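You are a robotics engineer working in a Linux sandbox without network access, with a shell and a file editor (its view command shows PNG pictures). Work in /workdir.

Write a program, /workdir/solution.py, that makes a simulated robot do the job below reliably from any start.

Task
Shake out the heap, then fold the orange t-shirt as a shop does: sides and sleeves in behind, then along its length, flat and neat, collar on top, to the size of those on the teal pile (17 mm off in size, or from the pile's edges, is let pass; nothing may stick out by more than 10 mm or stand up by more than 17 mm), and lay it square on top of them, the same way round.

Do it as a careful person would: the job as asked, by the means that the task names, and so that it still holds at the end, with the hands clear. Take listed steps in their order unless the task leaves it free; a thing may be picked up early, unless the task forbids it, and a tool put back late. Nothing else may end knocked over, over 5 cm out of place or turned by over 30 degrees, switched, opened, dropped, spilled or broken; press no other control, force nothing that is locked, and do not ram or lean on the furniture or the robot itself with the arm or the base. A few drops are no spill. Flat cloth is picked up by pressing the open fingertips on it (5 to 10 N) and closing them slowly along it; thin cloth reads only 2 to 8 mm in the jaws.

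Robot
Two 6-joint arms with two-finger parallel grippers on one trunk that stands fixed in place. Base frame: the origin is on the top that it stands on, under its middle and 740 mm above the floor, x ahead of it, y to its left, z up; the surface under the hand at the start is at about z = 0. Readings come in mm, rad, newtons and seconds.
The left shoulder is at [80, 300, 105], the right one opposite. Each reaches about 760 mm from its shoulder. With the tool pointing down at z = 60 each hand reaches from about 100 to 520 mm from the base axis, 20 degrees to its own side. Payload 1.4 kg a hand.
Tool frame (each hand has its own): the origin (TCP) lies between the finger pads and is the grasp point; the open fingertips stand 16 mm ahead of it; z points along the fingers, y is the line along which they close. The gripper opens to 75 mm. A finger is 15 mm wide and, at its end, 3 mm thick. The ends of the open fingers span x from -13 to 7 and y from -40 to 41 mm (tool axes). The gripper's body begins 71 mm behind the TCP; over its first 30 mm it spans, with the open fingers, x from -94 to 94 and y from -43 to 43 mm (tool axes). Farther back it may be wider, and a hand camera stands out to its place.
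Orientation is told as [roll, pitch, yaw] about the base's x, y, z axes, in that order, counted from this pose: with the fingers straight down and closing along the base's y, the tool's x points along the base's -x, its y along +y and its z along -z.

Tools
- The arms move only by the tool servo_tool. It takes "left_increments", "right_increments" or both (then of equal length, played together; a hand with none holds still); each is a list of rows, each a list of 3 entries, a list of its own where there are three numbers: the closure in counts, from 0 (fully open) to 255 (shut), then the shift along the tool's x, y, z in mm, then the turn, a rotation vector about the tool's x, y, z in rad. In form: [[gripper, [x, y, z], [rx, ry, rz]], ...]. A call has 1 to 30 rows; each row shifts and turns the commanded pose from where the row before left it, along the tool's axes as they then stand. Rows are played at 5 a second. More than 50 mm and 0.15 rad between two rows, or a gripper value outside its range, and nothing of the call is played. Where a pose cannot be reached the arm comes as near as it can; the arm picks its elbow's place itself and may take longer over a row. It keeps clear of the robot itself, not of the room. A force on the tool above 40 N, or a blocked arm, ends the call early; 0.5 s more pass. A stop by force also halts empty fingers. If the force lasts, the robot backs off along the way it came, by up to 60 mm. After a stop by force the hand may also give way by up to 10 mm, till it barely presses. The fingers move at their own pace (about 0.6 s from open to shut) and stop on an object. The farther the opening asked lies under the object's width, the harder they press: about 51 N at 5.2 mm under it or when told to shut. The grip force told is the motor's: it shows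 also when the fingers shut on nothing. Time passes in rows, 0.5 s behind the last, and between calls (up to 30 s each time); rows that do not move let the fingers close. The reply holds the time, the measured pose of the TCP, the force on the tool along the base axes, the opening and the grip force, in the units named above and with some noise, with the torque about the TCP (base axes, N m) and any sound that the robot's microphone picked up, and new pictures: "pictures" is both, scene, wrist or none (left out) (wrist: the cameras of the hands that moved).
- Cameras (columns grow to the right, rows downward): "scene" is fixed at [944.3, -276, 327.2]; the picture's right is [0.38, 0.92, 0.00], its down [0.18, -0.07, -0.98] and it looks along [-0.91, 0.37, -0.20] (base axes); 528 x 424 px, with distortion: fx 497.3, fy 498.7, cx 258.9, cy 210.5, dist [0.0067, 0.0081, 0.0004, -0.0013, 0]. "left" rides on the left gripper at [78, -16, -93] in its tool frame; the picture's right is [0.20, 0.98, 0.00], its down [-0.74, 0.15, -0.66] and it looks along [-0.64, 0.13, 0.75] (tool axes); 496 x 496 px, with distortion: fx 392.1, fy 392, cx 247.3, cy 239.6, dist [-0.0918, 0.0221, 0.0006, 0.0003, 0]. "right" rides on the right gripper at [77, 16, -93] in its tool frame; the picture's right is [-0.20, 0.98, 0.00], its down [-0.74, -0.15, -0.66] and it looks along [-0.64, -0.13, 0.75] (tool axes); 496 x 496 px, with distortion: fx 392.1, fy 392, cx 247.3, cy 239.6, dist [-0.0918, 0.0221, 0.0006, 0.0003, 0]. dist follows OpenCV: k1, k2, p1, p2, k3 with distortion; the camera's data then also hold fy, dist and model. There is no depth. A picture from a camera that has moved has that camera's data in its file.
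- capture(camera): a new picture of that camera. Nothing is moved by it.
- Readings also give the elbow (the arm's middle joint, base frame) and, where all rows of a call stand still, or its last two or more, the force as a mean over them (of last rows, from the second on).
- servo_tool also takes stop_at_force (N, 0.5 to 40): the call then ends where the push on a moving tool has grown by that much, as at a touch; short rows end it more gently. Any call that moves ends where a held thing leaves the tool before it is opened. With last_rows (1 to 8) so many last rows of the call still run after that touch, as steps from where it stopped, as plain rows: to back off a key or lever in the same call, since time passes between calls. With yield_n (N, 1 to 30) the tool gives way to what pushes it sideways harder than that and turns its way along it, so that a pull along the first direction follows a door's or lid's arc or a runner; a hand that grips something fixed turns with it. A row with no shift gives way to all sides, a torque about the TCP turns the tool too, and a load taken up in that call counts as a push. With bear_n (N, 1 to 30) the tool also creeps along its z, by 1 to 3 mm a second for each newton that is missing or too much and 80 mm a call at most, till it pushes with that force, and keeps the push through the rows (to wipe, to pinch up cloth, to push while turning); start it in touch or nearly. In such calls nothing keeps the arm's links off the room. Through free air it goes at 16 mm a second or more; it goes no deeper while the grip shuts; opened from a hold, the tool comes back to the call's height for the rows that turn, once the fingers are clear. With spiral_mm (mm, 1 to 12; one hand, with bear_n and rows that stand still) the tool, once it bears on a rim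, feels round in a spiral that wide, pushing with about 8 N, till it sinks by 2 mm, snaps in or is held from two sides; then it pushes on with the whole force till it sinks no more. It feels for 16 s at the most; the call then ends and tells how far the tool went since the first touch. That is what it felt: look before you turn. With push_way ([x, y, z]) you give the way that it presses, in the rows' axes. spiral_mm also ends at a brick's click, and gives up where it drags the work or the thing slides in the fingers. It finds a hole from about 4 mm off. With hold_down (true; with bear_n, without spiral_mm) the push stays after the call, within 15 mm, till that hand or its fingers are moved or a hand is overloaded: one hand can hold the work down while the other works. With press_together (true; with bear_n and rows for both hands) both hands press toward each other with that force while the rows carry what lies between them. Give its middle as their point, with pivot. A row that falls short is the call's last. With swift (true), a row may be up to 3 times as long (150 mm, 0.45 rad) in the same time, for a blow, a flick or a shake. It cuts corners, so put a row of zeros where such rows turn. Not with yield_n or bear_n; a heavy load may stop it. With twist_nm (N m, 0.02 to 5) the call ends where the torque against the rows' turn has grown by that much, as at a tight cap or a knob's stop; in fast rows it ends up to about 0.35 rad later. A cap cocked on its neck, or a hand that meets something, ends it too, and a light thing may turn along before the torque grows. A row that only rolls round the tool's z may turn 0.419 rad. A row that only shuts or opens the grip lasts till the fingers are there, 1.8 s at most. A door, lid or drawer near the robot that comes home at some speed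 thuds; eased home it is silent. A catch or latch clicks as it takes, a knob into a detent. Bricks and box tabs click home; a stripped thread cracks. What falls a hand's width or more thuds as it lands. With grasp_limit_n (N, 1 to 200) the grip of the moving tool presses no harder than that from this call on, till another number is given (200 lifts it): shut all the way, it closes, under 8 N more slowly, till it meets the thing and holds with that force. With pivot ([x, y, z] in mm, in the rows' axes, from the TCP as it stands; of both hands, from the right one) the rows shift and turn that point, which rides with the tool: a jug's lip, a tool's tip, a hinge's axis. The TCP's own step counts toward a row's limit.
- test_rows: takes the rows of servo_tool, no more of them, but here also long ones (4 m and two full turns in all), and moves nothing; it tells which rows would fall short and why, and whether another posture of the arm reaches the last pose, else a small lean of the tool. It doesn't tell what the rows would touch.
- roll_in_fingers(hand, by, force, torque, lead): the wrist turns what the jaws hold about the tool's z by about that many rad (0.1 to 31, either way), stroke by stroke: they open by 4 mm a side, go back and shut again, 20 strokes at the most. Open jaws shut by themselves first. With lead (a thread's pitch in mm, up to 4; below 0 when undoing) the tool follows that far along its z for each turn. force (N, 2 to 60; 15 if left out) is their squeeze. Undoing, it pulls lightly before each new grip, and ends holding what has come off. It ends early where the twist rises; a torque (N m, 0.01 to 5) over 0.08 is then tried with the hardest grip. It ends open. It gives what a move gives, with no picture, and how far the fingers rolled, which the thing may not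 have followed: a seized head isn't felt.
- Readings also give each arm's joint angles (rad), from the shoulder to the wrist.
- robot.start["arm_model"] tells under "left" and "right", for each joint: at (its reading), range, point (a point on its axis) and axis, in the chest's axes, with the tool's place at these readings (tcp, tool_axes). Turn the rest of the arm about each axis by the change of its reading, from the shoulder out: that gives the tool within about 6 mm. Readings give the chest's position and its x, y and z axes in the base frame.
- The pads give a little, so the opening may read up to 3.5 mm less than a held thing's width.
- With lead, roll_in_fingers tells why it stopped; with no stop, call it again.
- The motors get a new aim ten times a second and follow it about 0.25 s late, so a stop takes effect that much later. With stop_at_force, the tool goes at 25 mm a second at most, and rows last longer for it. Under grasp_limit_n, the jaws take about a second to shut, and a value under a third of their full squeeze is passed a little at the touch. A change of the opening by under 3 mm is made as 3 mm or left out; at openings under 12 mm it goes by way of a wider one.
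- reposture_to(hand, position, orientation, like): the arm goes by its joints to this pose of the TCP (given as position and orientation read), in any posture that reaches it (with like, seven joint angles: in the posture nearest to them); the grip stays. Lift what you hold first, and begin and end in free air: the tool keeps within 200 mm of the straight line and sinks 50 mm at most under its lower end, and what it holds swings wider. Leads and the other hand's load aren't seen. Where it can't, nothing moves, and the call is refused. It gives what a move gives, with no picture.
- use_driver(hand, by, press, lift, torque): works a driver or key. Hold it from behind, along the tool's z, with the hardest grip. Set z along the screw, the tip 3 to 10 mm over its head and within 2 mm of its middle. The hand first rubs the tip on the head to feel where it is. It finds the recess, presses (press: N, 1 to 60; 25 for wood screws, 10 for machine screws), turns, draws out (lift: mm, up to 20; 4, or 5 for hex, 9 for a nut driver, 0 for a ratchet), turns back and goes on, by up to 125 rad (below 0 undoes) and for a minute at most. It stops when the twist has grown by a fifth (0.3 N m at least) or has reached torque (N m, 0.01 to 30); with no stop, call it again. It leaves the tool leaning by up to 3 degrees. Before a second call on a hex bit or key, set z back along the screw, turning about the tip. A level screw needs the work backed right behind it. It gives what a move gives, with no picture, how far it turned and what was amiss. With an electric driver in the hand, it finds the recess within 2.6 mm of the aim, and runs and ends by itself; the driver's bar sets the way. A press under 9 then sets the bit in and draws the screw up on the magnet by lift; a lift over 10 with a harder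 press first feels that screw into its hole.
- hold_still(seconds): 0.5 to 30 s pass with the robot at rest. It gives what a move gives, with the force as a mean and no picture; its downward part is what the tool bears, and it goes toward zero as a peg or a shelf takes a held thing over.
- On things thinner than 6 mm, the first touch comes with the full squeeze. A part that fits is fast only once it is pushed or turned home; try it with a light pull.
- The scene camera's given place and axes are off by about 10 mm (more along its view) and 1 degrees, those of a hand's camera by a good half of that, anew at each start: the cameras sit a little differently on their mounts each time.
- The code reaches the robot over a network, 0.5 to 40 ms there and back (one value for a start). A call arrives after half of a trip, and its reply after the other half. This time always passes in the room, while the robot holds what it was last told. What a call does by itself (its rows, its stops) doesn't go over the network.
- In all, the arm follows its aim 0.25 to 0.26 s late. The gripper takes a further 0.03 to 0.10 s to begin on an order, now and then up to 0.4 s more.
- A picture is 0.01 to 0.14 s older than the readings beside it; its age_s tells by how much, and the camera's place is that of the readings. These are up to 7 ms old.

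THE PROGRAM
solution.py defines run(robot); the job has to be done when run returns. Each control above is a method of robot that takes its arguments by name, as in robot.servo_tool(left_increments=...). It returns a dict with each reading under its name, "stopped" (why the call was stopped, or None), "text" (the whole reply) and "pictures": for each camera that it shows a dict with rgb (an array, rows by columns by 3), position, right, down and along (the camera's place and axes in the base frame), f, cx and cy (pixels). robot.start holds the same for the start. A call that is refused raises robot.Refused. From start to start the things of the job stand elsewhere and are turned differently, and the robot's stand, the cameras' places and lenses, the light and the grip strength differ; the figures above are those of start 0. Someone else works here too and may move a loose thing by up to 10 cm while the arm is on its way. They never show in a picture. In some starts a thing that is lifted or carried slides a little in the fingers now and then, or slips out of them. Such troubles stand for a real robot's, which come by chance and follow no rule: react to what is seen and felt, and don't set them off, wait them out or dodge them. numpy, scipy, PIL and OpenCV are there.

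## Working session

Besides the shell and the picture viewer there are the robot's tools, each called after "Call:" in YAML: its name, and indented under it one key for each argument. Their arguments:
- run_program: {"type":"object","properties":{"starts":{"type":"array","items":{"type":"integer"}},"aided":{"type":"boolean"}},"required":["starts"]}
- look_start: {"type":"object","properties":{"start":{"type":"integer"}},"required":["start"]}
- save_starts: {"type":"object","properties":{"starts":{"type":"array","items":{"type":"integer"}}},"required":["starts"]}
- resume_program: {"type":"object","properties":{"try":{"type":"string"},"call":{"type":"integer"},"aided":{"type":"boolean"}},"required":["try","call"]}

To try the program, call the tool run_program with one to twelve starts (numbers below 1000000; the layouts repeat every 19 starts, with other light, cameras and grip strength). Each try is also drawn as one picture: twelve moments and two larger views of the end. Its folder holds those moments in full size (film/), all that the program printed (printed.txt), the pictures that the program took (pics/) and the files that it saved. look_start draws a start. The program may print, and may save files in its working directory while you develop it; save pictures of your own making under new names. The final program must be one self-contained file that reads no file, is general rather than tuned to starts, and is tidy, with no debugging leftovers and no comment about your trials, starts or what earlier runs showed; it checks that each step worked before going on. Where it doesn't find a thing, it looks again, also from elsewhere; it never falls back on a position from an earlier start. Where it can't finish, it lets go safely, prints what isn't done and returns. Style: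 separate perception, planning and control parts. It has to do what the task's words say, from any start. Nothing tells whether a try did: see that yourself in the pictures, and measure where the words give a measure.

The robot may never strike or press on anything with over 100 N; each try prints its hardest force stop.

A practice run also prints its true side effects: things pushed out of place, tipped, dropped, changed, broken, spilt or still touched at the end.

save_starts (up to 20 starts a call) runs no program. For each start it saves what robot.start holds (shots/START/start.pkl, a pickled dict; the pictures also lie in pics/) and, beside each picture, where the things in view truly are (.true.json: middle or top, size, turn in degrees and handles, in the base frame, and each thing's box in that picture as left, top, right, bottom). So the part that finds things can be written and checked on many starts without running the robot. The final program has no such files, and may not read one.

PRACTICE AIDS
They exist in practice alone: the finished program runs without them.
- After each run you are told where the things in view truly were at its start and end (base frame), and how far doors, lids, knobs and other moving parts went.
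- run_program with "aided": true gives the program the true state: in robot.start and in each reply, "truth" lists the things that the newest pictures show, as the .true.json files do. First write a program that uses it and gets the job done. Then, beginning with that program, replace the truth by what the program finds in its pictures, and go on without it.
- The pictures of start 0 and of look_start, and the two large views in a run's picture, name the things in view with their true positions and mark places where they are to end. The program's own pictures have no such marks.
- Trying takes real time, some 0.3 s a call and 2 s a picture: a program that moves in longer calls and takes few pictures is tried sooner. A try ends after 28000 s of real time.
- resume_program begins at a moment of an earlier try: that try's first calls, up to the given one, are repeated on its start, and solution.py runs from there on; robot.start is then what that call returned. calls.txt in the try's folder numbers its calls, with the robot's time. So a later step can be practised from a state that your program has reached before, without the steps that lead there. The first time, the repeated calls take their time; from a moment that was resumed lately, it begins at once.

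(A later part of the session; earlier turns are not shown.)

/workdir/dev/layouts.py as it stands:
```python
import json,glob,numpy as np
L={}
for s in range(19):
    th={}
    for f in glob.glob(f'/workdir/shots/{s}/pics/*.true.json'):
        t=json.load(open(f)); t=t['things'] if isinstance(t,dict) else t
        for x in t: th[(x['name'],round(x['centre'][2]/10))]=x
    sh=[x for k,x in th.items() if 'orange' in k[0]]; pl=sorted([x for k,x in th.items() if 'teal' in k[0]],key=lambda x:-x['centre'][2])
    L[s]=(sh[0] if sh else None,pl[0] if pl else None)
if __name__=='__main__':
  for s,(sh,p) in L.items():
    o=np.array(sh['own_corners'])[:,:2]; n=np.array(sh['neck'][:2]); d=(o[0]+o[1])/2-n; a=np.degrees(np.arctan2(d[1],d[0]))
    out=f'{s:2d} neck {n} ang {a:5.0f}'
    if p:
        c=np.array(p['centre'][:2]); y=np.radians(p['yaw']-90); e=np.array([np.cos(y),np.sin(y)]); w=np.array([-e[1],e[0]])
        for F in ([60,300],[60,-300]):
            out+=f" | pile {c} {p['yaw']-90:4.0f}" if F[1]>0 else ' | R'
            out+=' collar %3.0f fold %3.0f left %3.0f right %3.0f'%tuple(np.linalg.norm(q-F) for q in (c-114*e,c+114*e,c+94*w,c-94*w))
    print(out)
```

```bash
cd /workdir && cat src/b_percept.py; python3 dev/layouts.py; cat dev/v.py dev/r.sh dev/ed.py
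```

```text
# ---------------------------------------------------------------- perception

# Half of the garment's pattern in its own frame, from the hem's corner to the back of the neck.
PATTERN = np.array([[434.5, 166.5], [168, 166.5], [186, 204], [97, 261], [84, 252],
                    [33, 162], [-5, 67.5], [-16.5, 54.5], [-5.5, 33]])
FOLDED_HALF = np.vstack([[[434.5, 90], [4, 90]], PATTERN[-3:]])
CLOTH_Z, PILE_TOP = 3.0, 42.0
SEEN_TIPS = np.array([[3.5, -40.5, 18.0], [3.5, 40.5, 18.0]])    # the open tips' corners, tool axes
HIDDEN, TABLE, ORANGE, TEAL = range(4)


def shirt_outline(folded=()):
    """The shirt's outline with these of its sides (1 toward +v, -1 toward -v) folded in."""
    plus, minus = (FOLDED_HALF if side in folded else PATTERN for side in (1, -1))
    return np.vstack([plus, [[0, 0]], minus[::-1] * [1, -1]])


OUTLINE = shirt_outline()


def grown(mask, pixels):
    return cv2.dilate(mask.astype(np.uint8), np.ones((2 * pixels + 1,) * 2, np.uint8)) > 0


def cleaned(mask, pixels):
    return cv2.morphologyEx(mask.astype(np.uint8), cv2.MORPH_OPEN, np.ones((pixels, pixels), np.uint8)) > 0


def largest_patch(mask):
    """The largest patch of a mask, its holes filled."""
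    contours, _ = cv2.findContours(np.uint8(cleaned(mask, 3)), cv2.RETR_EXTERNAL, cv2.CHAIN_APPROX_NONE)
    patch = np.zeros(mask.shape, np.uint8)
    if contours:
        cv2.drawContours(patch, [max(contours, key=cv2.contourArea)], -1, 1, -1)
    return patch > 0


def classify(rgb):
    """Label each pixel by its colour; the robot's dark parts hide what lies behind them."""
    image = cv2.GaussianBlur(rgb.astype(np.float32), (0, 0), 0.8)
    red, green, blue = np.moveaxis(image, 2, 0)
    total = image.sum(2) + 15
    orange = cleaned(((red - blue) / total > 0.24) & (red > 55), 3)
    teal = cleaned((np.minimum(green, blue + 6) - red) / total > 0.12, 3)
    dark = cleaned((image.max(2) < 75) & ~orange & ~teal, 5)
    labels = np.full(red.shape, TABLE, np.uint8)
    labels[dark] = HIDDEN
    labels[teal] = TEAL
    labels[orange] = ORANGE
    return labels


class View:
    """One picture, and the way between its pixels and the room."""

    def __init__(self, picture, arm=None, q=None):
        self.rgb, self.arm = picture["rgb"], arm
        self.lens = np.array([[picture["f"], 0, picture["cx"]], [0, picture["fy"], picture["cy"]], [0, 0, 1]])
        self.distortion = np.array(picture["dist"], float)
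        axes = np.c_[picture["right"], picture["down"], picture["along"]]
        self.given = np.array(picture["position"], float), Rotation.from_matrix(axes).as_matrix()
        self.posture = arm.posture(q) if arm else None
        self.labels = classify(self.rgb)

    def on_mount(self, errors):
        place, axes = self.given
        return place + axes @ errors[6:9], axes @ turn(errors[9:12])

    def camera(self, errors=None):
        """The camera's place and axes, with the arm's errors taken out."""
        if self.arm is None:
            return self.given
        errors = self.arm.errors if errors is None else errors
        rotation, shift = self.arm.correction(self.posture, errors)
        place, axes = self.on_mount(errors)
        return rotation @ place + shift, rotation @ axes

    def rays(self, pixels):
        flat = cv2.undistortPoints(np.float64(pixels).reshape(-1, 1, 2), self.lens, self.distortion)
        return np.c_[flat.reshape(-1, 2), np.ones(len(pixels))]

    def ground(self, pixels, z):
        place, axes = self.camera()
        rays = self.rays(pixels) @ axes.T
        return place[:2] + rays[:, :2] * (z - place[2]) / np.minimum(rays[:, 2:], -0.02)

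    def pixels(self, points):
        """Where points of the room show; those out of the lens's field fall far outside."""
        place, axes = self.camera()
        local = (points - place) @ axes
        flat = local[..., :2] / np.maximum(local[..., 2:], 1.0)
        square = np.minimum((flat * flat).sum(-1, keepdims=True), 1.5)
        flat = flat * (1 + self.distortion[0] * square + self.distortion[1] * square * square)
        flat[local[..., 2] < 1] = -9
        return np.float32(np.clip(flat, -9, 9) * self.lens[[0, 1], [0, 1]] + self.lens[:2, 2])

    def sample(self, image, points, smooth=False):
        return cv2.remap(image, self.pixels(points), None, cv2.INTER_LINEAR if smooth else cv2.INTER_NEAREST)

    def hide_links(self, joints, radius=60.0):
        """Blank what a chain of links may cover, but for cloth that plainly shows there."""
        place, axes = self.camera()
        points = np.vstack([np.linspace(a, b, 12) for a, b in zip(joints, joints[1:])])
        cover = np.zeros_like(self.labels)
        for pixel, depth in zip(self.pixels(points), (points - place) @ axes[:, 2]):
            if depth > 40:
                cv2.circle(cover, (int(pixel[0]), int(pixel[1])), int(self.lens[0, 0] * radius / depth), 1, -1)
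        self.labels[(cover > 0) & (self.labels == TABLE)] = HIDDEN

    def outline(self, label, step=4, beside=(TABLE,)):
        """Pixels on the edge of a thing, where only the given things lie beside it."""
        unsure = grown(~np.isin(self.labels, (label, *beside)), 6)
        unsure[:3] = unsure[-3:] = unsure[:, :3] = unsure[:, -3:] = True
        contours, _ = cv2.findContours(np.uint8(self.labels == label), cv2.RETR_EXTERNAL, cv2.CHAIN_APPROX_NONE)
        pixels = np.vstack([np.zeros((0, 2), int)] + [c[::step, 0] for c in contours if cv2.contourArea(c) > 600])
        return pixels[~unsure[pixels[:, 1], pixels[:, 0]]]


def find_fingers(views):
    """The open gripper's mask in a hand's pictures: it is dark in all of them. Also its two tips."""
    bright = np.percentile([cv2.GaussianBlur(v.rgb, (0, 0), 1).max(2) for v in views], 85, axis=0)
    count, parts, stats, _ = cv2.connectedComponentsWithStats(np.uint8(bright < 0.6 * np.median(bright[:130])))
    low = stats[:, cv2.CC_STAT_TOP] + stats[:, cv2.CC_STAT_HEIGHT] > 0.85 * len(bright)
    mask = np.isin(parts, [k for k in range(1, count) if low[k] and stats[k, cv2.CC_STAT_AREA] > 3000])
    tips = []
    for first, last in ((60, 250), (280, 440)):
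        rows, columns = np.nonzero(mask[:, first:last])
        if len(rows) == 0:
            return mask, None
        tips.append([first + columns[rows <= rows.min() + 3].mean(), rows.min()])
    return mask, np.array(tips)


class TopView:
    """The table seen from above, put together from several views for a plane at height z."""

    def __init__(self, views, frame, u_range, v_range, z, cell=2.0):
        self.frame, self.cell = frame, cell
        self.u, self.v = np.arange(*u_range, cell), np.arange(*v_range, cell)
        self.uv = np.stack(np.meshgrid(self.u, self.v, indexing="ij"), -1)
        points = np.dstack([frame.world(self.uv), np.full(self.uv.shape[:2], z)])
        votes = np.zeros((4, *self.uv.shape[:2]))
        colour = np.zeros(points.shape)
        for view in views:
            labels = view.sample(view.labels, points)
            ray = points - view.camera()[0]
            weight = (labels != HIDDEN) * (ray[..., 2] ** 2 / (ray * ray).sum(2)) ** 8
            colour += weight[..., None] * view.sample(view.rgb, points, smooth=True)
            for label in (TABLE, ORANGE, TEAL):
                votes[label] += weight * (labels == label)
        self.labels = votes.argmax(0)
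        self.rgb = np.uint8(colour / np.maximum(votes.sum(0), 1e-30)[..., None])

    def blob(self, label):
        return largest_patch(self.labels == label)


def footprint(views, frame, label, heights, reach=(200, 180), cell=1.5):
    """The points of the frame that a thing covers: at one of these heights, no view sees past it there."""
    uv = np.stack(np.meshgrid(*(np.arange(-half, half, cell) for half in reach), indexing="ij"), -1)
    covered = np.zeros(uv.shape[:2], bool)
    for z in heights:
        points = np.dstack([frame.world(uv), np.full(covered.shape, z)])
        labels = np.array([view.sample(view.labels, points) for view in views])
        covered |= (labels == label).any(0) & ((labels == label) | (labels == HIDDEN)).all(0)
    return uv[largest_patch(covered)]


def whole_table(views, z):
    return TopView(views, Frame(np.zeros(2), 0.0), (-50, 900), (-850, 850), z, cell=5.0)


def match_outline(top, outline, angles):
    """The frame in which an outline best covers the orange; the share of the orange that agrees, and of the outline."""
    blob = top.blob(ORANGE)
    if blob.sum() * top.cell ** 2 < 10000:
        return None, 0.0, 0.0
    score = np.float32(blob) - np.float32((top.labels != HIDDEN) & ~blob)
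    half = int(330 / top.cell)
    score = np.pad(score, half)
    middle, best = (outline.min(0) + outline.max(0)) / 2, (-np.inf, None, 0)
    for angle in angles:
        shape, turned = np.zeros((2 * half + 1,) * 2, np.float32), Frame(np.zeros(2), angle)
        corners = turned.world(outline - middle) / top.cell + half
        cv2.fillPoly(shape, [np.int32(np.round(corners[:, ::-1]))], 1.0)
        _, value, _, (column, row) = cv2.minMaxLoc(cv2.matchTemplate(score, shape, cv2.TM_CCORR))
        if value > best[0]:
            best = value, Frame(top.frame.world(top.uv[row, column]) - turned.world(middle), angle), shape.sum()
    return best[1], best[0] / blob.sum(), best[0] / best[2]


def slopes(function, values, indices=None):
    """Jacobian by small steps."""
    base = function(values)
    result = np.zeros((len(base), len(values)))
    for k in range(len(values)) if indices is None else indices:
        result[:, k] = (function(values + 1e-5 * (np.arange(len(values)) == k)) - base) / 1e-5
    return base, result


def calibrate(arms, views, tips, shirt):
    """Fit both arms' errors and the shirt's frame so that all views show the flat shirt's pattern.

    The fingertips in the pictures tie each camera to its hand, and the hands are true at their
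    start pose. In each view the joints may stand a little off, by their play.
    Returns the shirt's frame and the median misfit in mm.
    """
    edges = [(hand, view, view.outline(ORANGE)) for hand in HANDS for view in views if view.arm is arms[hand]]
    edges = [(hand, view, view.rays(pixels)) for hand, view, pixels in edges if len(pixels) > 10]
    size, plays = len(Arm.SPREAD), slice(2 * len(Arm.SPREAD), -3)
    span = {hand: slice(k * size, (k + 1) * size) for k, hand in enumerate(HANDS)}
    spread = np.r_[Arm.SPREAD, Arm.SPREAD, np.zeros(6 * len(edges)), 100, 100, 1]
    state = usual = np.r_[Arm.USUAL, Arm.USUAL, np.zeros(6 * len(edges)), shirt.origin, shirt.angle]
    misfit = [np.array([np.inf])]
    for round_ in range(14 if edges else 0):
        play = state[plays].reshape(-1, 6)
        spread[plays] = np.repeat(np.sqrt(Arm.PLAY ** 2 + 0.5 * (play ** 2).mean(1)), 6)
        normal, gradient = np.diag(spread ** -2.0), (state - usual) / spread ** 2
        shirt, misfit = Frame(state[-3:-1], state[-1]), []

        def add(hand, residual, by_errors, weight=1.0, by_shirt=0.0, view_number=None):
            jacobian = np.zeros((len(residual), len(state)))
            jacobian[:, span[hand]], jacobian[:, -3:] = by_errors, by_shirt
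            if view_number is not None:
                jacobian[:, plays][:, 6 * view_number:][:, :6] = by_errors[:, :6]
            normal[:] += (jacobian.T * weight) @ jacobian
            gradient[:] += jacobian.T @ (weight * residual)

        for number, (hand, view, rays) in enumerate(edges):
            errors = state[span[hand]] + np.r_[play[number], np.zeros(size - 6)]
            place, axes = view.camera(errors)

            def twist(other_errors):
                moved, turned = view.camera(other_errors)
                return np.r_[(turned @ axes.T)[[2, 0, 1], [1, 2, 0]], moved]

            rays = rays @ axes.T
            depth = (CLOTH_Z - place[2]) / np.minimum(rays[:, 2], -0.05)
            reach = rays * depth[:, None]
            uv = shirt.local(reach + place)
            residual, outward, distance = nearest_edge(uv, OUTLINE)
            across = outward @ shirt.axes
            pull = np.c_[across, -(across * rays[:, :2]).sum(1) / np.minimum(rays[:, 2], -0.05)]
            noise = np.hypot(0.7, depth / view.lens[0, 0] * np.linalg.norm(pull, axis=1))
            weight = min(1, 25 / len(rays)) / (noise ** 2 + (distance / max(1.5, 20 * 0.6 ** round_)) ** 2)
            add(hand, residual, np.c_[cross(reach, pull), pull] @ slopes(twist, errors)[1], weight,
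                np.c_[-across, outward[:, 0] * uv[:, 1] - outward[:, 1] * uv[:, 0]], number)
            misfit.append(distance)
        for hand, arm in arms.items():
            view = next(v for v in views if v.arm is arm)
            tcp, tool, _, _ = arm.chain(view.posture[0])

            def tip_misfit(errors):
                place, axes = view.on_mount(errors)
                local = (SEEN_TIPS @ tool.T + tcp - place) @ axes
                return (local / local[:, 2:] - view.rays(tips[hand]))[:, :2].ravel() * view.lens[0, 0] / 2

            def start_misfit(errors):
                rotation, shift = arm.correction(arm.posture(arm.home), errors)
                return (rotation @ arm.tcp + shift - arm.tcp) / 2

            add(hand, *slopes(start_misfit, state[span[hand]]))
            if tips[hand] is not None:
                add(hand, *slopes(tip_misfit, state[span[hand]], range(6, 12)))
        state = state - np.linalg.solve(normal, gradient)
    for hand in HANDS:
        arms[hand].errors = state[span[hand]]
    return Frame(state[-3:-1], state[-1]), float(np.median(np.concatenate(misfit)))


def find_part(views, frame, anchor, radius, search, swing, z=CLOTH_Z, cell=2.0):
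    """The frame in which the pattern round the anchor fits what shows near there, and the share that agrees."""
    around = Frame(frame.world(anchor), frame.angle)
    half, wide = int(radius / cell), int(search / cell)
    span = (-(half + wide) * cell, (half + wide + 0.5) * cell)
    top = TopView(views, around, span, span, z, cell)
    seen = np.float32(top.labels == ORANGE) - np.float32(np.isin(top.labels, (TABLE, TEAL)))
    offsets = top.uv[wide:-wide, wide:-wide]
    away = np.linalg.norm(top.uv[half:-half, half:-half], axis=2) / search
    best = -np.inf, frame, 0.0
    for angle in np.linspace(-swing, swing, 2 * int(swing / 0.04) + 1):
        corners = Frame(np.zeros(2), angle).world(OUTLINE - anchor) / cell + half
        inside = np.zeros(offsets.shape[:2], np.uint8)
        cv2.fillPoly(inside, [np.int32(np.round(corners[:, ::-1] * 16))], 1, shift=4)
        depth = cell * (cv2.distanceTransform(inside, cv2.DIST_L2, 3) + cv2.distanceTransform(1 - inside, cv2.DIST_L2, 3))
        shape = np.float32((2.0 * inside - 1) * np.exp(-depth / 12) * (np.linalg.norm(offsets, axis=2) < radius))
        agree = cv2.matchTemplate(seen, shape, cv2.TM_CCORR)
        known = cv2.matchTemplate(np.abs(seen), np.abs(shape), cv2.TM_CCORR)
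        score = (agree / np.abs(shape).sum() - 4 * (known - agree) / np.abs(shape).sum()
                 - 0.04 * away ** 2 - 0.02 * (angle / swing) ** 2)
        row, column = np.unravel_index(score.argmax(), score.shape)
        if score[row, column] > best[0]:
            turned = Frame(np.zeros(2), frame.angle + angle)
            place = around.world(top.uv[row + half, column + half]) - turned.world(anchor)
            best = score[row, column], Frame(place, turned.angle), agree[row, column] / np.abs(shape).sum()
    return best[1:]


def edge_points(views, z, label=ORANGE):
    """Where a thing's outline lies in the room, if it is at height z."""
    outlines = [(view, view.outline(label, 3)) for view in views]
    return np.vstack([np.zeros((0, 2))] + [view.ground(pixels, z) for view, pixels in outlines if len(pixels)])


def refit(views, frame, folded=()):
    """Fit the shirt's frame closely to its outline; the folded sides, which lie less exactly, count little."""
    points, outline = edge_points(views, CLOTH_Z), shirt_outline(folded)
    for scale in (20, 12, 8, 5, 3, 2, 2):
        uv = frame.local(points)
        residual, outward, distance = nearest_edge(uv, outline)
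        loose = (np.abs(uv[:, 1]) > 58) & np.isin(np.sign(uv[:, 1]), folded)
        weight = np.where(loose, 0.03 / (1 + (distance / 15) ** 2) ** 2, 1 / (1 + (distance / scale) ** 2) ** 2)
        slope = np.c_[outward, outward[:, 1] * uv[:, 0] - outward[:, 0] * uv[:, 1]]
        step = np.linalg.solve((slope.T * weight) @ slope + np.diag([1, 1, 1e4]), slope.T @ (weight * residual))
        frame = frame.at(step[:2], step[2])
    return frame


def cloth_points(views, frame, z):
    """The points about a frame that the orange cloth covers, if its edges are at height z."""
    top = TopView(views, frame, (-300, 520), (-300, 300), z)
    return frame.world(top.uv[top.blob(ORANGE)])


def side_edges(points, frame, stations):
    """How far the points reach toward -v and +v at each of these values of u."""
    uv = frame.local(points)
    cuts = [uv[np.abs(uv[:, 0] - u) < 5, 1] for u in stations]
    return np.array([[cut.min(), cut.max()] if len(cut) else [0.0, 0.0] for cut in cuts])


def fit_piece(points, angle):
    """The rectangle, at about this angle, whose sides follow those of the points and whose ends bound them."""
    frame = Frame(points.mean(0), angle)
    for _ in range(3):
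        first, last = np.percentile(frame.local(points)[:, 0], [0.1, 99.5])
        stations = first + (last - first) * np.linspace(0.14, 0.88, 15)
        edges = side_edges(points, frame, stations)
        slope, offset = np.polyfit(stations - (first + last) / 2, edges.mean(1), 1)
        frame = frame.at([(first + last) / 2, offset], np.arctan(slope))
    return Piece(frame, last - first, float(np.median(edges[:, 1] - edges[:, 0])))


def rough_pile(views):
    """Where the teal pile about lies, with its long axis; which end has the collars is left open."""
    top = whole_table(views, PILE_TOP - 10)
    points = np.float32(top.uv[top.blob(TEAL)])
    if len(points) * top.cell ** 2 < 10000:
        return None
    centre, size, degrees = cv2.minAreaRect(points)
    return Frame(np.array(centre), np.radians(degrees + 90 * (size[1] > size[0])))


def fit_pile(views, frame):
    """The pile's top shirt, from views over its corners. Its collar end is hollow between the neck's points."""
    points = frame.world(footprint(views, frame, TEAL, np.arange(PILE_TOP - 14, PILE_TOP, 4)))
    if len(points) < 5000:
        return None
    pile = min((fit_piece(points, frame.angle + angle) for angle in (0, np.pi / 2)), key=lambda piece: piece.width)
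    uv = pile.frame.local(points)
    middle, flanks = uv[np.abs(uv[:, 1]) < 20, 0], uv[np.abs(np.abs(uv[:, 1]) - 52) < 12, 0]
    collar_ahead = flanks.max() - middle.max() > middle.min() - flanks.min()
    return replace(pile, frame=Frame(pile.frame.origin, wrap(pile.frame.angle + np.pi * collar_ahead)))
 0 neck [88. 53.] ang   -12 | pile [335. 462.]  -14 collar 251 fold 408 left 391 right 262 | R collar 807 fold 830 left 904 right 717
 1 neck [ 99. -95.] ang     3 | pile [360. 358.]  -18 collar 213 fold 409 left 361 right 273 | R collar 719 fold 745 left 817 right 630
 2 neck [ 85. -32.] ang     2 | pile [337. 416.]  -14 collar 220 fold 398 left 364 right 255 | R collar 762 fold 790 left 861 right 675
 3 neck [ 256. -502.] ang    45 | pile [250.  57.]   42 collar 336 fold 321 left 215 right 402 | R collar 300 fold 513 left 445 right 383
 4 neck [ 88. -35.] ang     1 | pile [257. 483.]  -19 collar 238 fold 338 left 355 right 191 | R collar 825 fold 806 left 901 right 714
 5 neck [74.  0.] ang     2 | pile [352. 366.]    2 collar 189 fold 412 left 330 right 297 | R collar 686 fold 783 left 813 right 644
 6 neck [ 94. -74.] ang     0 | pile [396. 424.]   -1 collar 255 fold 466 left 402 right 336 | R collar 759 fold 851 left 885 right 713
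 7 neck [73. 37.] ang    -5 | pile [357. 452.]  -11 collar 254 fold 429 left 399 right 285 | R collar 796 fold 837 left 901 right 716
 8 neck [98. 29.] ang    -9 | pile [388. 449.]  -24 collar 297 fold 444 left 435 right 297 | R collar 826 fold 825 left 912 right 724
 9 neck [75. 24.] ang    -4 | pile [272. 439.]   35 collar 140 fold 367 left 268 right 273 | R collar 684 fold 860 left 831 right 713
10 neck [  95. -104.] ang     9 | pile [302. 387.]  -27 collar 197 fold 345 left 332 right 199 | R collar 752 fold 722 left 822 right 635
11 neck [ 98. -86.] ang    -0 | pile [375. 354.]   20 collar 208 fold 432 left 317 right 349 | R collar 649 fold 811 left 794 right 664
12 neck [92. 14.] ang    -6 | pile [400. 511.]  -17 collar 336 fold 483 left 475 right 335 | R collar 875 fold 898 left 973 right 786
13 neck [102. -46.] ang    -5 | pile [292. 377.]  -12 collar 157 fold 348 left 303 right 213 | R collar 711 fold 738 left 809 right 622
14 neck [ 131. -165.] ang     3 | pile [386. 287.]    8 collar 215 fold 439 left 323 right 355 | R collar 610 fold 746 left 749 right 599
15 neck [ 83. -57.] ang     4 | pile [339. 419.]   32 collar 192 fold 416 left 303 right 331 | R collar 683 fold 865 left 831 right 719
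16 neck [ 354. -511.] ang    58 | pile [219.  76.]   60 collar 338 fold 250 left 193 right 362 | R collar 295 fold 522 left 430 right 407
17 neck [79. -3.] ang     1 | pile [344. 417.]  -18 collar 232 fold 401 left 375 right 256 | R collar 772 fold 787 left 865 right 677
18 neck [ 343. -491.] ang    55 | pile [215.  96.]   41 collar 287 fold 273 left 163 right 350 | R collar 329 fold 529 left 476 right 391
import sys,glob
from PIL import Image,ImageDraw
# per run: last strip, first packet, last packet, final
runs=[d for a in sys.argv[1:] for d in sorted(glob.glob(f'/workdir/runs/{a}*'))]
H=330; W=Image.new('RGB',(4*340-60,H*len(runs)))
for r,d in enumerate(runs):
    sh=sorted(glob.glob(d+'/v*_shirt.png')); pk=sorted(glob.glob(d+'/v*_packet.png')); fi=sorted(glob.glob(d+'/v*_final.png'))
    x=0
    for k,f in enumerate([sh[-1:] ,pk[:1],pk[-1:],fi[-1:]]):
        w=280 if k==0 else 340
        if f:
            im=Image.open(f[0]).convert('RGB')
            im=im.crop((150,20,450,520)).resize((198,H),Image.LANCZOS) if k==0 else im.crop((20,35,320,325)).resize((340,H),Image.LANCZOS)
            ImageDraw.Draw(im).text((3,3),d.split('/')[-1]+' '+f[0].split('/')[-1][:4],fill=(255,255,0)); W.paste(im,(x,r*H))
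        x+=200 if k==0 else 340
W=W.crop((0,0,1220,W.height))
if len(runs)>4:
    h=H*((len(runs)+1)//2); V=Image.new('RGB',(2440,h)); V.paste(W.crop((0,0,1220,h)),(0,0)); V.paste(W.crop((0,h,1220,2*h)),(1220,0)); W=V.resize((1952,int(h*.8)),Image.LANCZOS)
W.save('/workdir/tmp.png')
#!/bin/bash
# usage: dev/r.sh RUN [pattern to drop]
for d in /workdir/runs/$1_start*; do echo "=== $d"; grep ^R $d/log.txt | grep -vE "== step|${2:-zzzz}" | sed 's/np.float64//g; s/^R //' | cut -c1-260; done; date
def sub(f,a,b,n=1):
    f='/workdir/src/'+f; s=open(f).read(); assert s.count(a)>=1,(f,a); open(f,'w').write(s.replace(a,b) if n==0 else s.replace(a,b,n))
def between(f,a,b,new):
    f='/workdir/src/'+f; s=open(f).read(); i=s.index(a); j=s.index(b,i) if b else len(s); open(f,'w').write(s[:i]+new+s[j:])
```

```bash
cd /workdir && for r in 031 032; do dev/r.sh $r | grep -E "===|FINAL|final own|scoop|^pile|FAIL|TROUBLE"; done; ls runs | tail -12; cat runs/032_start19/printed.txt
```

```text
=== /workdir/runs/031_start14
pile 5 (375,290,0.12) 218x186 [([10.0, -4.0], 1.0), ([-2.0, -12.0], -2.0)]
FAIL 61 move<nip<fold_in_half stopped in row 3 (left hand): the force on the tool passed its limit at 40 N (the readings are from after the stop); the commanded pose is now the measured one []
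FAIL 68 move<descend<nip stopped in row 4 (left hand): the force on the tool passed its limit at 40 N (the readings are from after the stop); the commanded pose is now the measured one []
FAIL 70 move<nip<fold_in_half stopped in row 3 (left hand): the force on the tool passed its limit at 40 N (the readings are from after the stop); the commanded pose is now the measured one []
FAIL 79 move<nip<fold_in_half stopped in row 1 (left hand): the force on the tool passed its limit at 40 N (the readings are from after the stop); the commanded pose is now the measured one []
TROUBLE Trouble('the shoulders could not be taken') 
=== /workdir/runs/031_start16
pile 5 (220,75,1.04) 216x180 [([1.0, 1.0], 0.5), ([-12.0, -9.0], -2.5)]
TROUBLE Trouble('the shirt does not lie as it should') 
=== /workdir/runs/031_start17
pile 5 (342,421,-0.33) 221x182 [([3.0, -3.0], 0.8), ([-5.0, -8.0], -2.2)]
FAIL 61 travel<side_views<run stopped in row 12 (right hand): the arm was blocked (forearm on something outside); the commanded pose is now the measured one []
pile 79 (342,420,-0.32) 221x182 [([3.0, -2.0], 0.3), ([-5.0, -7.0], -2.7)]
  scoop 88 True [7.6, 7.3] {'left': (0.8, 0.6), 'right': (0.0, 1.2)}
FINAL box u -119.0 104.5 v -96.0 105.0 rect [-7.  4.] [201. 224.] 0.0 sides [(-94, 105), (-96, 103), (-96, 103), (-94, 100), (-93, 97), (-88, 90)] ends [(-105, 101), (-107, 104), (-113, 103)]
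  final own [[-63, -65, 47], [-70, 66, 47], [-38, 62, 57], [-10, -70, 61]] neck [-104.   -2.] top 75.0 open 0.27
=== /workdir/runs/031_start6
pile 5 (396,426,-0.02) 217x183 [([-0.0, -2.0], 0.2), ([-10.0, -4.0], -1.8)]
pile 90 (397,425,-0.03) 217x183 [([-1.0, -1.0], 0.8), ([-11.0, -4.0], -1.2)]
  scoop 100 True [7.3, 7.3] {'left': (0.6, 1.2), 'right': (0.0, 1.2)}
FINAL box u -104.0 101.5 v -115.5 100.5 rect [-7. -4.] [203. 206.] -7.7 sides [(-87, 94), (-94, 97), (-103, 100), (-108, 96), (-114, 93), (-82, 69)] ends [(-104, 80), (-80, 91), (-96, 88)]
  final own [[-55, -56, 43], [-59, 71, 43], [-23, 10, 47], [-17, -47, 55]] neck [-75.  16.] top 82.0 open 0.24
TROUBLE Trouble('the shirt does not lie square') 
=== /workdir/runs/032_start14
pile 5 (384,288,0.14) 221x183 [([2.0, -1.0], 0.2), ([-10.0, -9.0], -2.8)]
FAIL 14 move<slide<slide_to stopped in row 1 (left hand): the arm was blocked; the commanded pose is now the measured one []
FAIL 30 move<slide<slide_to stopped in row 2 (left hand): the force on the tool passed its limit at 40 N (the readings are from after the stop); the commanded pose is now the measured one ["left hand out of reach, approached as far as the arm can: row 1 (row 1
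FAIL 45 move<slide<slide_to stopped in row 1 (left hand): the arm was blocked; the commanded pose is now the measured one []
FAIL 46 move<slide<slide_to stopped in row 8 (left hand): the force on the tool passed its limit at 40 N (the readings are from after the stop); the commanded pose is now the measured one []
FAIL 133 move<slip_out<fold_in_half stopped in row 11 (left hand): the arm was blocked; the commanded pose is now the measured one []
pile 163 (384,288,0.13) 220x183 [([1.0, -1.0], 0.4), ([-11.0, -10.0], -2.6)]
  scoop 173 True [6.6, 6.9] {'left': (0.20000000000000007), 'right': (1.1102230246251565e-16)}
FINAL box u -114.5 101.5 v -100.5 111.0 rect [-8.  6.] [204. 219.] -2.9 sides [(-90, 99), (-93, 111), (-87, 108), (-87, 105), (-85, 100), (-100, 96)] ends [(-104, 95), (-105, 101), (-104, 101)]
  final own [[-76, -66, 48], [-51, 76, 46], [-3, -3, 51], [-21, -90, 56]] neck [-105.   -2.] top 81.0 open 0.27
TROUBLE Trouble('the shirt does not lie square') 
=== /workdir/runs/032_start16
pile 5 (220,75,1.04) 216x179 [([1.0, 1.0], 0.1), ([-12.0, -8.0], -2.9)]
pile 77 (220,74,1.04) 216x179 [([1.0, 1.0], 0.4), ([-12.0, -8.0], -2.6)]
  scoop 86 True [8.1, 6.6] {'left': (1.1102230246251565e-16), 'right': (0.4)}
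FAIL 92 move<slip_out<lay_on_pile None ["left hand out of reach, approached as far as the arm can: row 8 (row 8: the arm would meet the robot's body; short by 7.0 mm and 0.035 rad)"]
FINAL box u -114.5 97.0 v -114.0 121.5 rect [-9.  4.] [212. 236.] 0.0 sides [(-97, 94), (-106, 118), (-105, 121), (-114, 120), (-94, 109), (-90, 73)] ends [(-105, 95), (-107, 97), (-96, 94)]
  final own [[-61, -79, 48], [-89, 18, 47], [22, 83, 44], [0, -43, 60]] neck [-104.  -11.] top 84.0 open 0.28
TROUBLE Trouble('the shirt does not lie square') 
=== /workdir/runs/032_start19
pile 32 (337,463,-0.24) 214x180 [([-2.0, -1.0], -0.1), ([-10.0, -3.0], -2.1)]
pile 121 (335,462,-0.24) 216x180 [([0.0, -0.0], -0.1), ([-8.0, -2.0], -2.1)]
  scoop 131 True [7.4, 6.1] {'left': (0.8000000000000002), 'right': (1.1102230246251565e-16)}
FINAL box u -122.0 109.0 v -88.5 105.0 rect [-6.  5.] [195. 226.] -3.7 sides [(-87, 96), (-88, 97), (-87, 103), (-82, 102), (-82, 97), (-82, 93)] ends [(-111, 97), (-107, 106), (-114, 109)]
  final own [[-61, -65, 47], [-54, 82, 51], [-8, 10, 47], [-23, -88, 56]] neck [-103.   10.] top 76.0 open 0.27
=== /workdir/runs/032_start6
pile 5 (397,426,-0.03) 217x182 [([-1.0, -2.0], 0.6), ([-10.0, -4.0], -1.4)]
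pile 87 (397,425,-0.02) 217x183 [([-1.0, -1.0], 0.2), ([-11.0, -4.0], -1.8)]
  scoop 97 True [4.5, 6.7] {'left': (0.6000000000000002), 'right': (1.1102230246251565e-16)}
pile 103 (397,426,-0.02) 217x183 [([-1.0, -2.0], 0.1), ([-11.0, -4.0], -1.9)]
  scoop 113 True [4.8, 8.1] {'left': (0.6000000000000002), 'right': (1.1102230246251565e-16)}
pile 119 (397,425,-0.03) 217x183 [([-1.0, -1.0], 0.8), ([-11.0, -4.0], -1.2)]
  scoop 129 True [4.5, 6.7] {'left': (0.6000000000000002), 'right': (1.1102230246251565e-16)}
FINAL box u -129.5 101.5 v -114.0 90.0 rect [-15. -13.] [202. 231.] -1.5 sides [(-105, 84), (-111, 85), (-114, 85), (-112, 82), (-109, 79), (-105, 76)] ends [(-119, 94), (-117, 100), (-116, 101)]
  final own [[-72, -71, 47], [-55, 73, 49], [-22, 35, 56], [-15, -69, 54]] neck [-116.  -17.] top 78.0 open 0.28
TROUBLE Trouble('the shirt does not lie square') 
030_start17
030_start2
030_start4
030_start5
031_start14
031_start16
031_start17
031_start6
032_start14
032_start16
032_start19
032_start6
The shirt lies on the pile, 231 by 194 mm; its edges are at most 15 mm off the pile's.
```

```bash
cd /workdir && python3 dev/v.py 031 032 && python3 - <<'E'
import json,glob
f=sorted(glob.glob('/workdir/shots/0/pics/*.true.json')+glob.glob('/workdir/shots/0/*.true.json'))
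print(f); print(open(f[0]).read()[:3000])
E
```

```text
['/workdir/shots/0/pics/000_left.true.json', '/workdir/shots/0/pics/000_right.true.json', '/workdir/shots/0/pics/000_scene.true.json']
{"time_s": 0.0, "things": [{"name": "orange t-shirt", "centre": [287.0, 12.0, 2.0], "corners": [[547.0, 129.0, 2.0], [225.0, 282.0, 3.0], [124.0, -212.0, 3.0], [481.0, -197.0, 2.0]], "top_z": 8.0, "own_corners": [[547.0, 129.0, 2.0], [481.0, -197.0, 2.0], [124.0, -212.0, 3.0], [225.0, 282.0, 3.0]], "lies_open": 1.0, "neck": [88.0, 53.0, 2.0]}, {"name": "folded teal t-shirt", "centre": [335.0, 462.0, 31.0], "size": [189.0, 229.0, 21.0], "yaw": 76.0, "tilt": 0, "foot_top_z": [21.0, 42.0], "box": [333, -25, 513, 267]}, {"name": "folded teal t-shirt", "centre": [326.0, 462.0, 10.0], "size": [189.0, 229.0, 21.0], "yaw": 74.0, "tilt": 0, "foot_top_z": [-2.0, 22.0], "box": [320, -25, 479, 165]}]}
```

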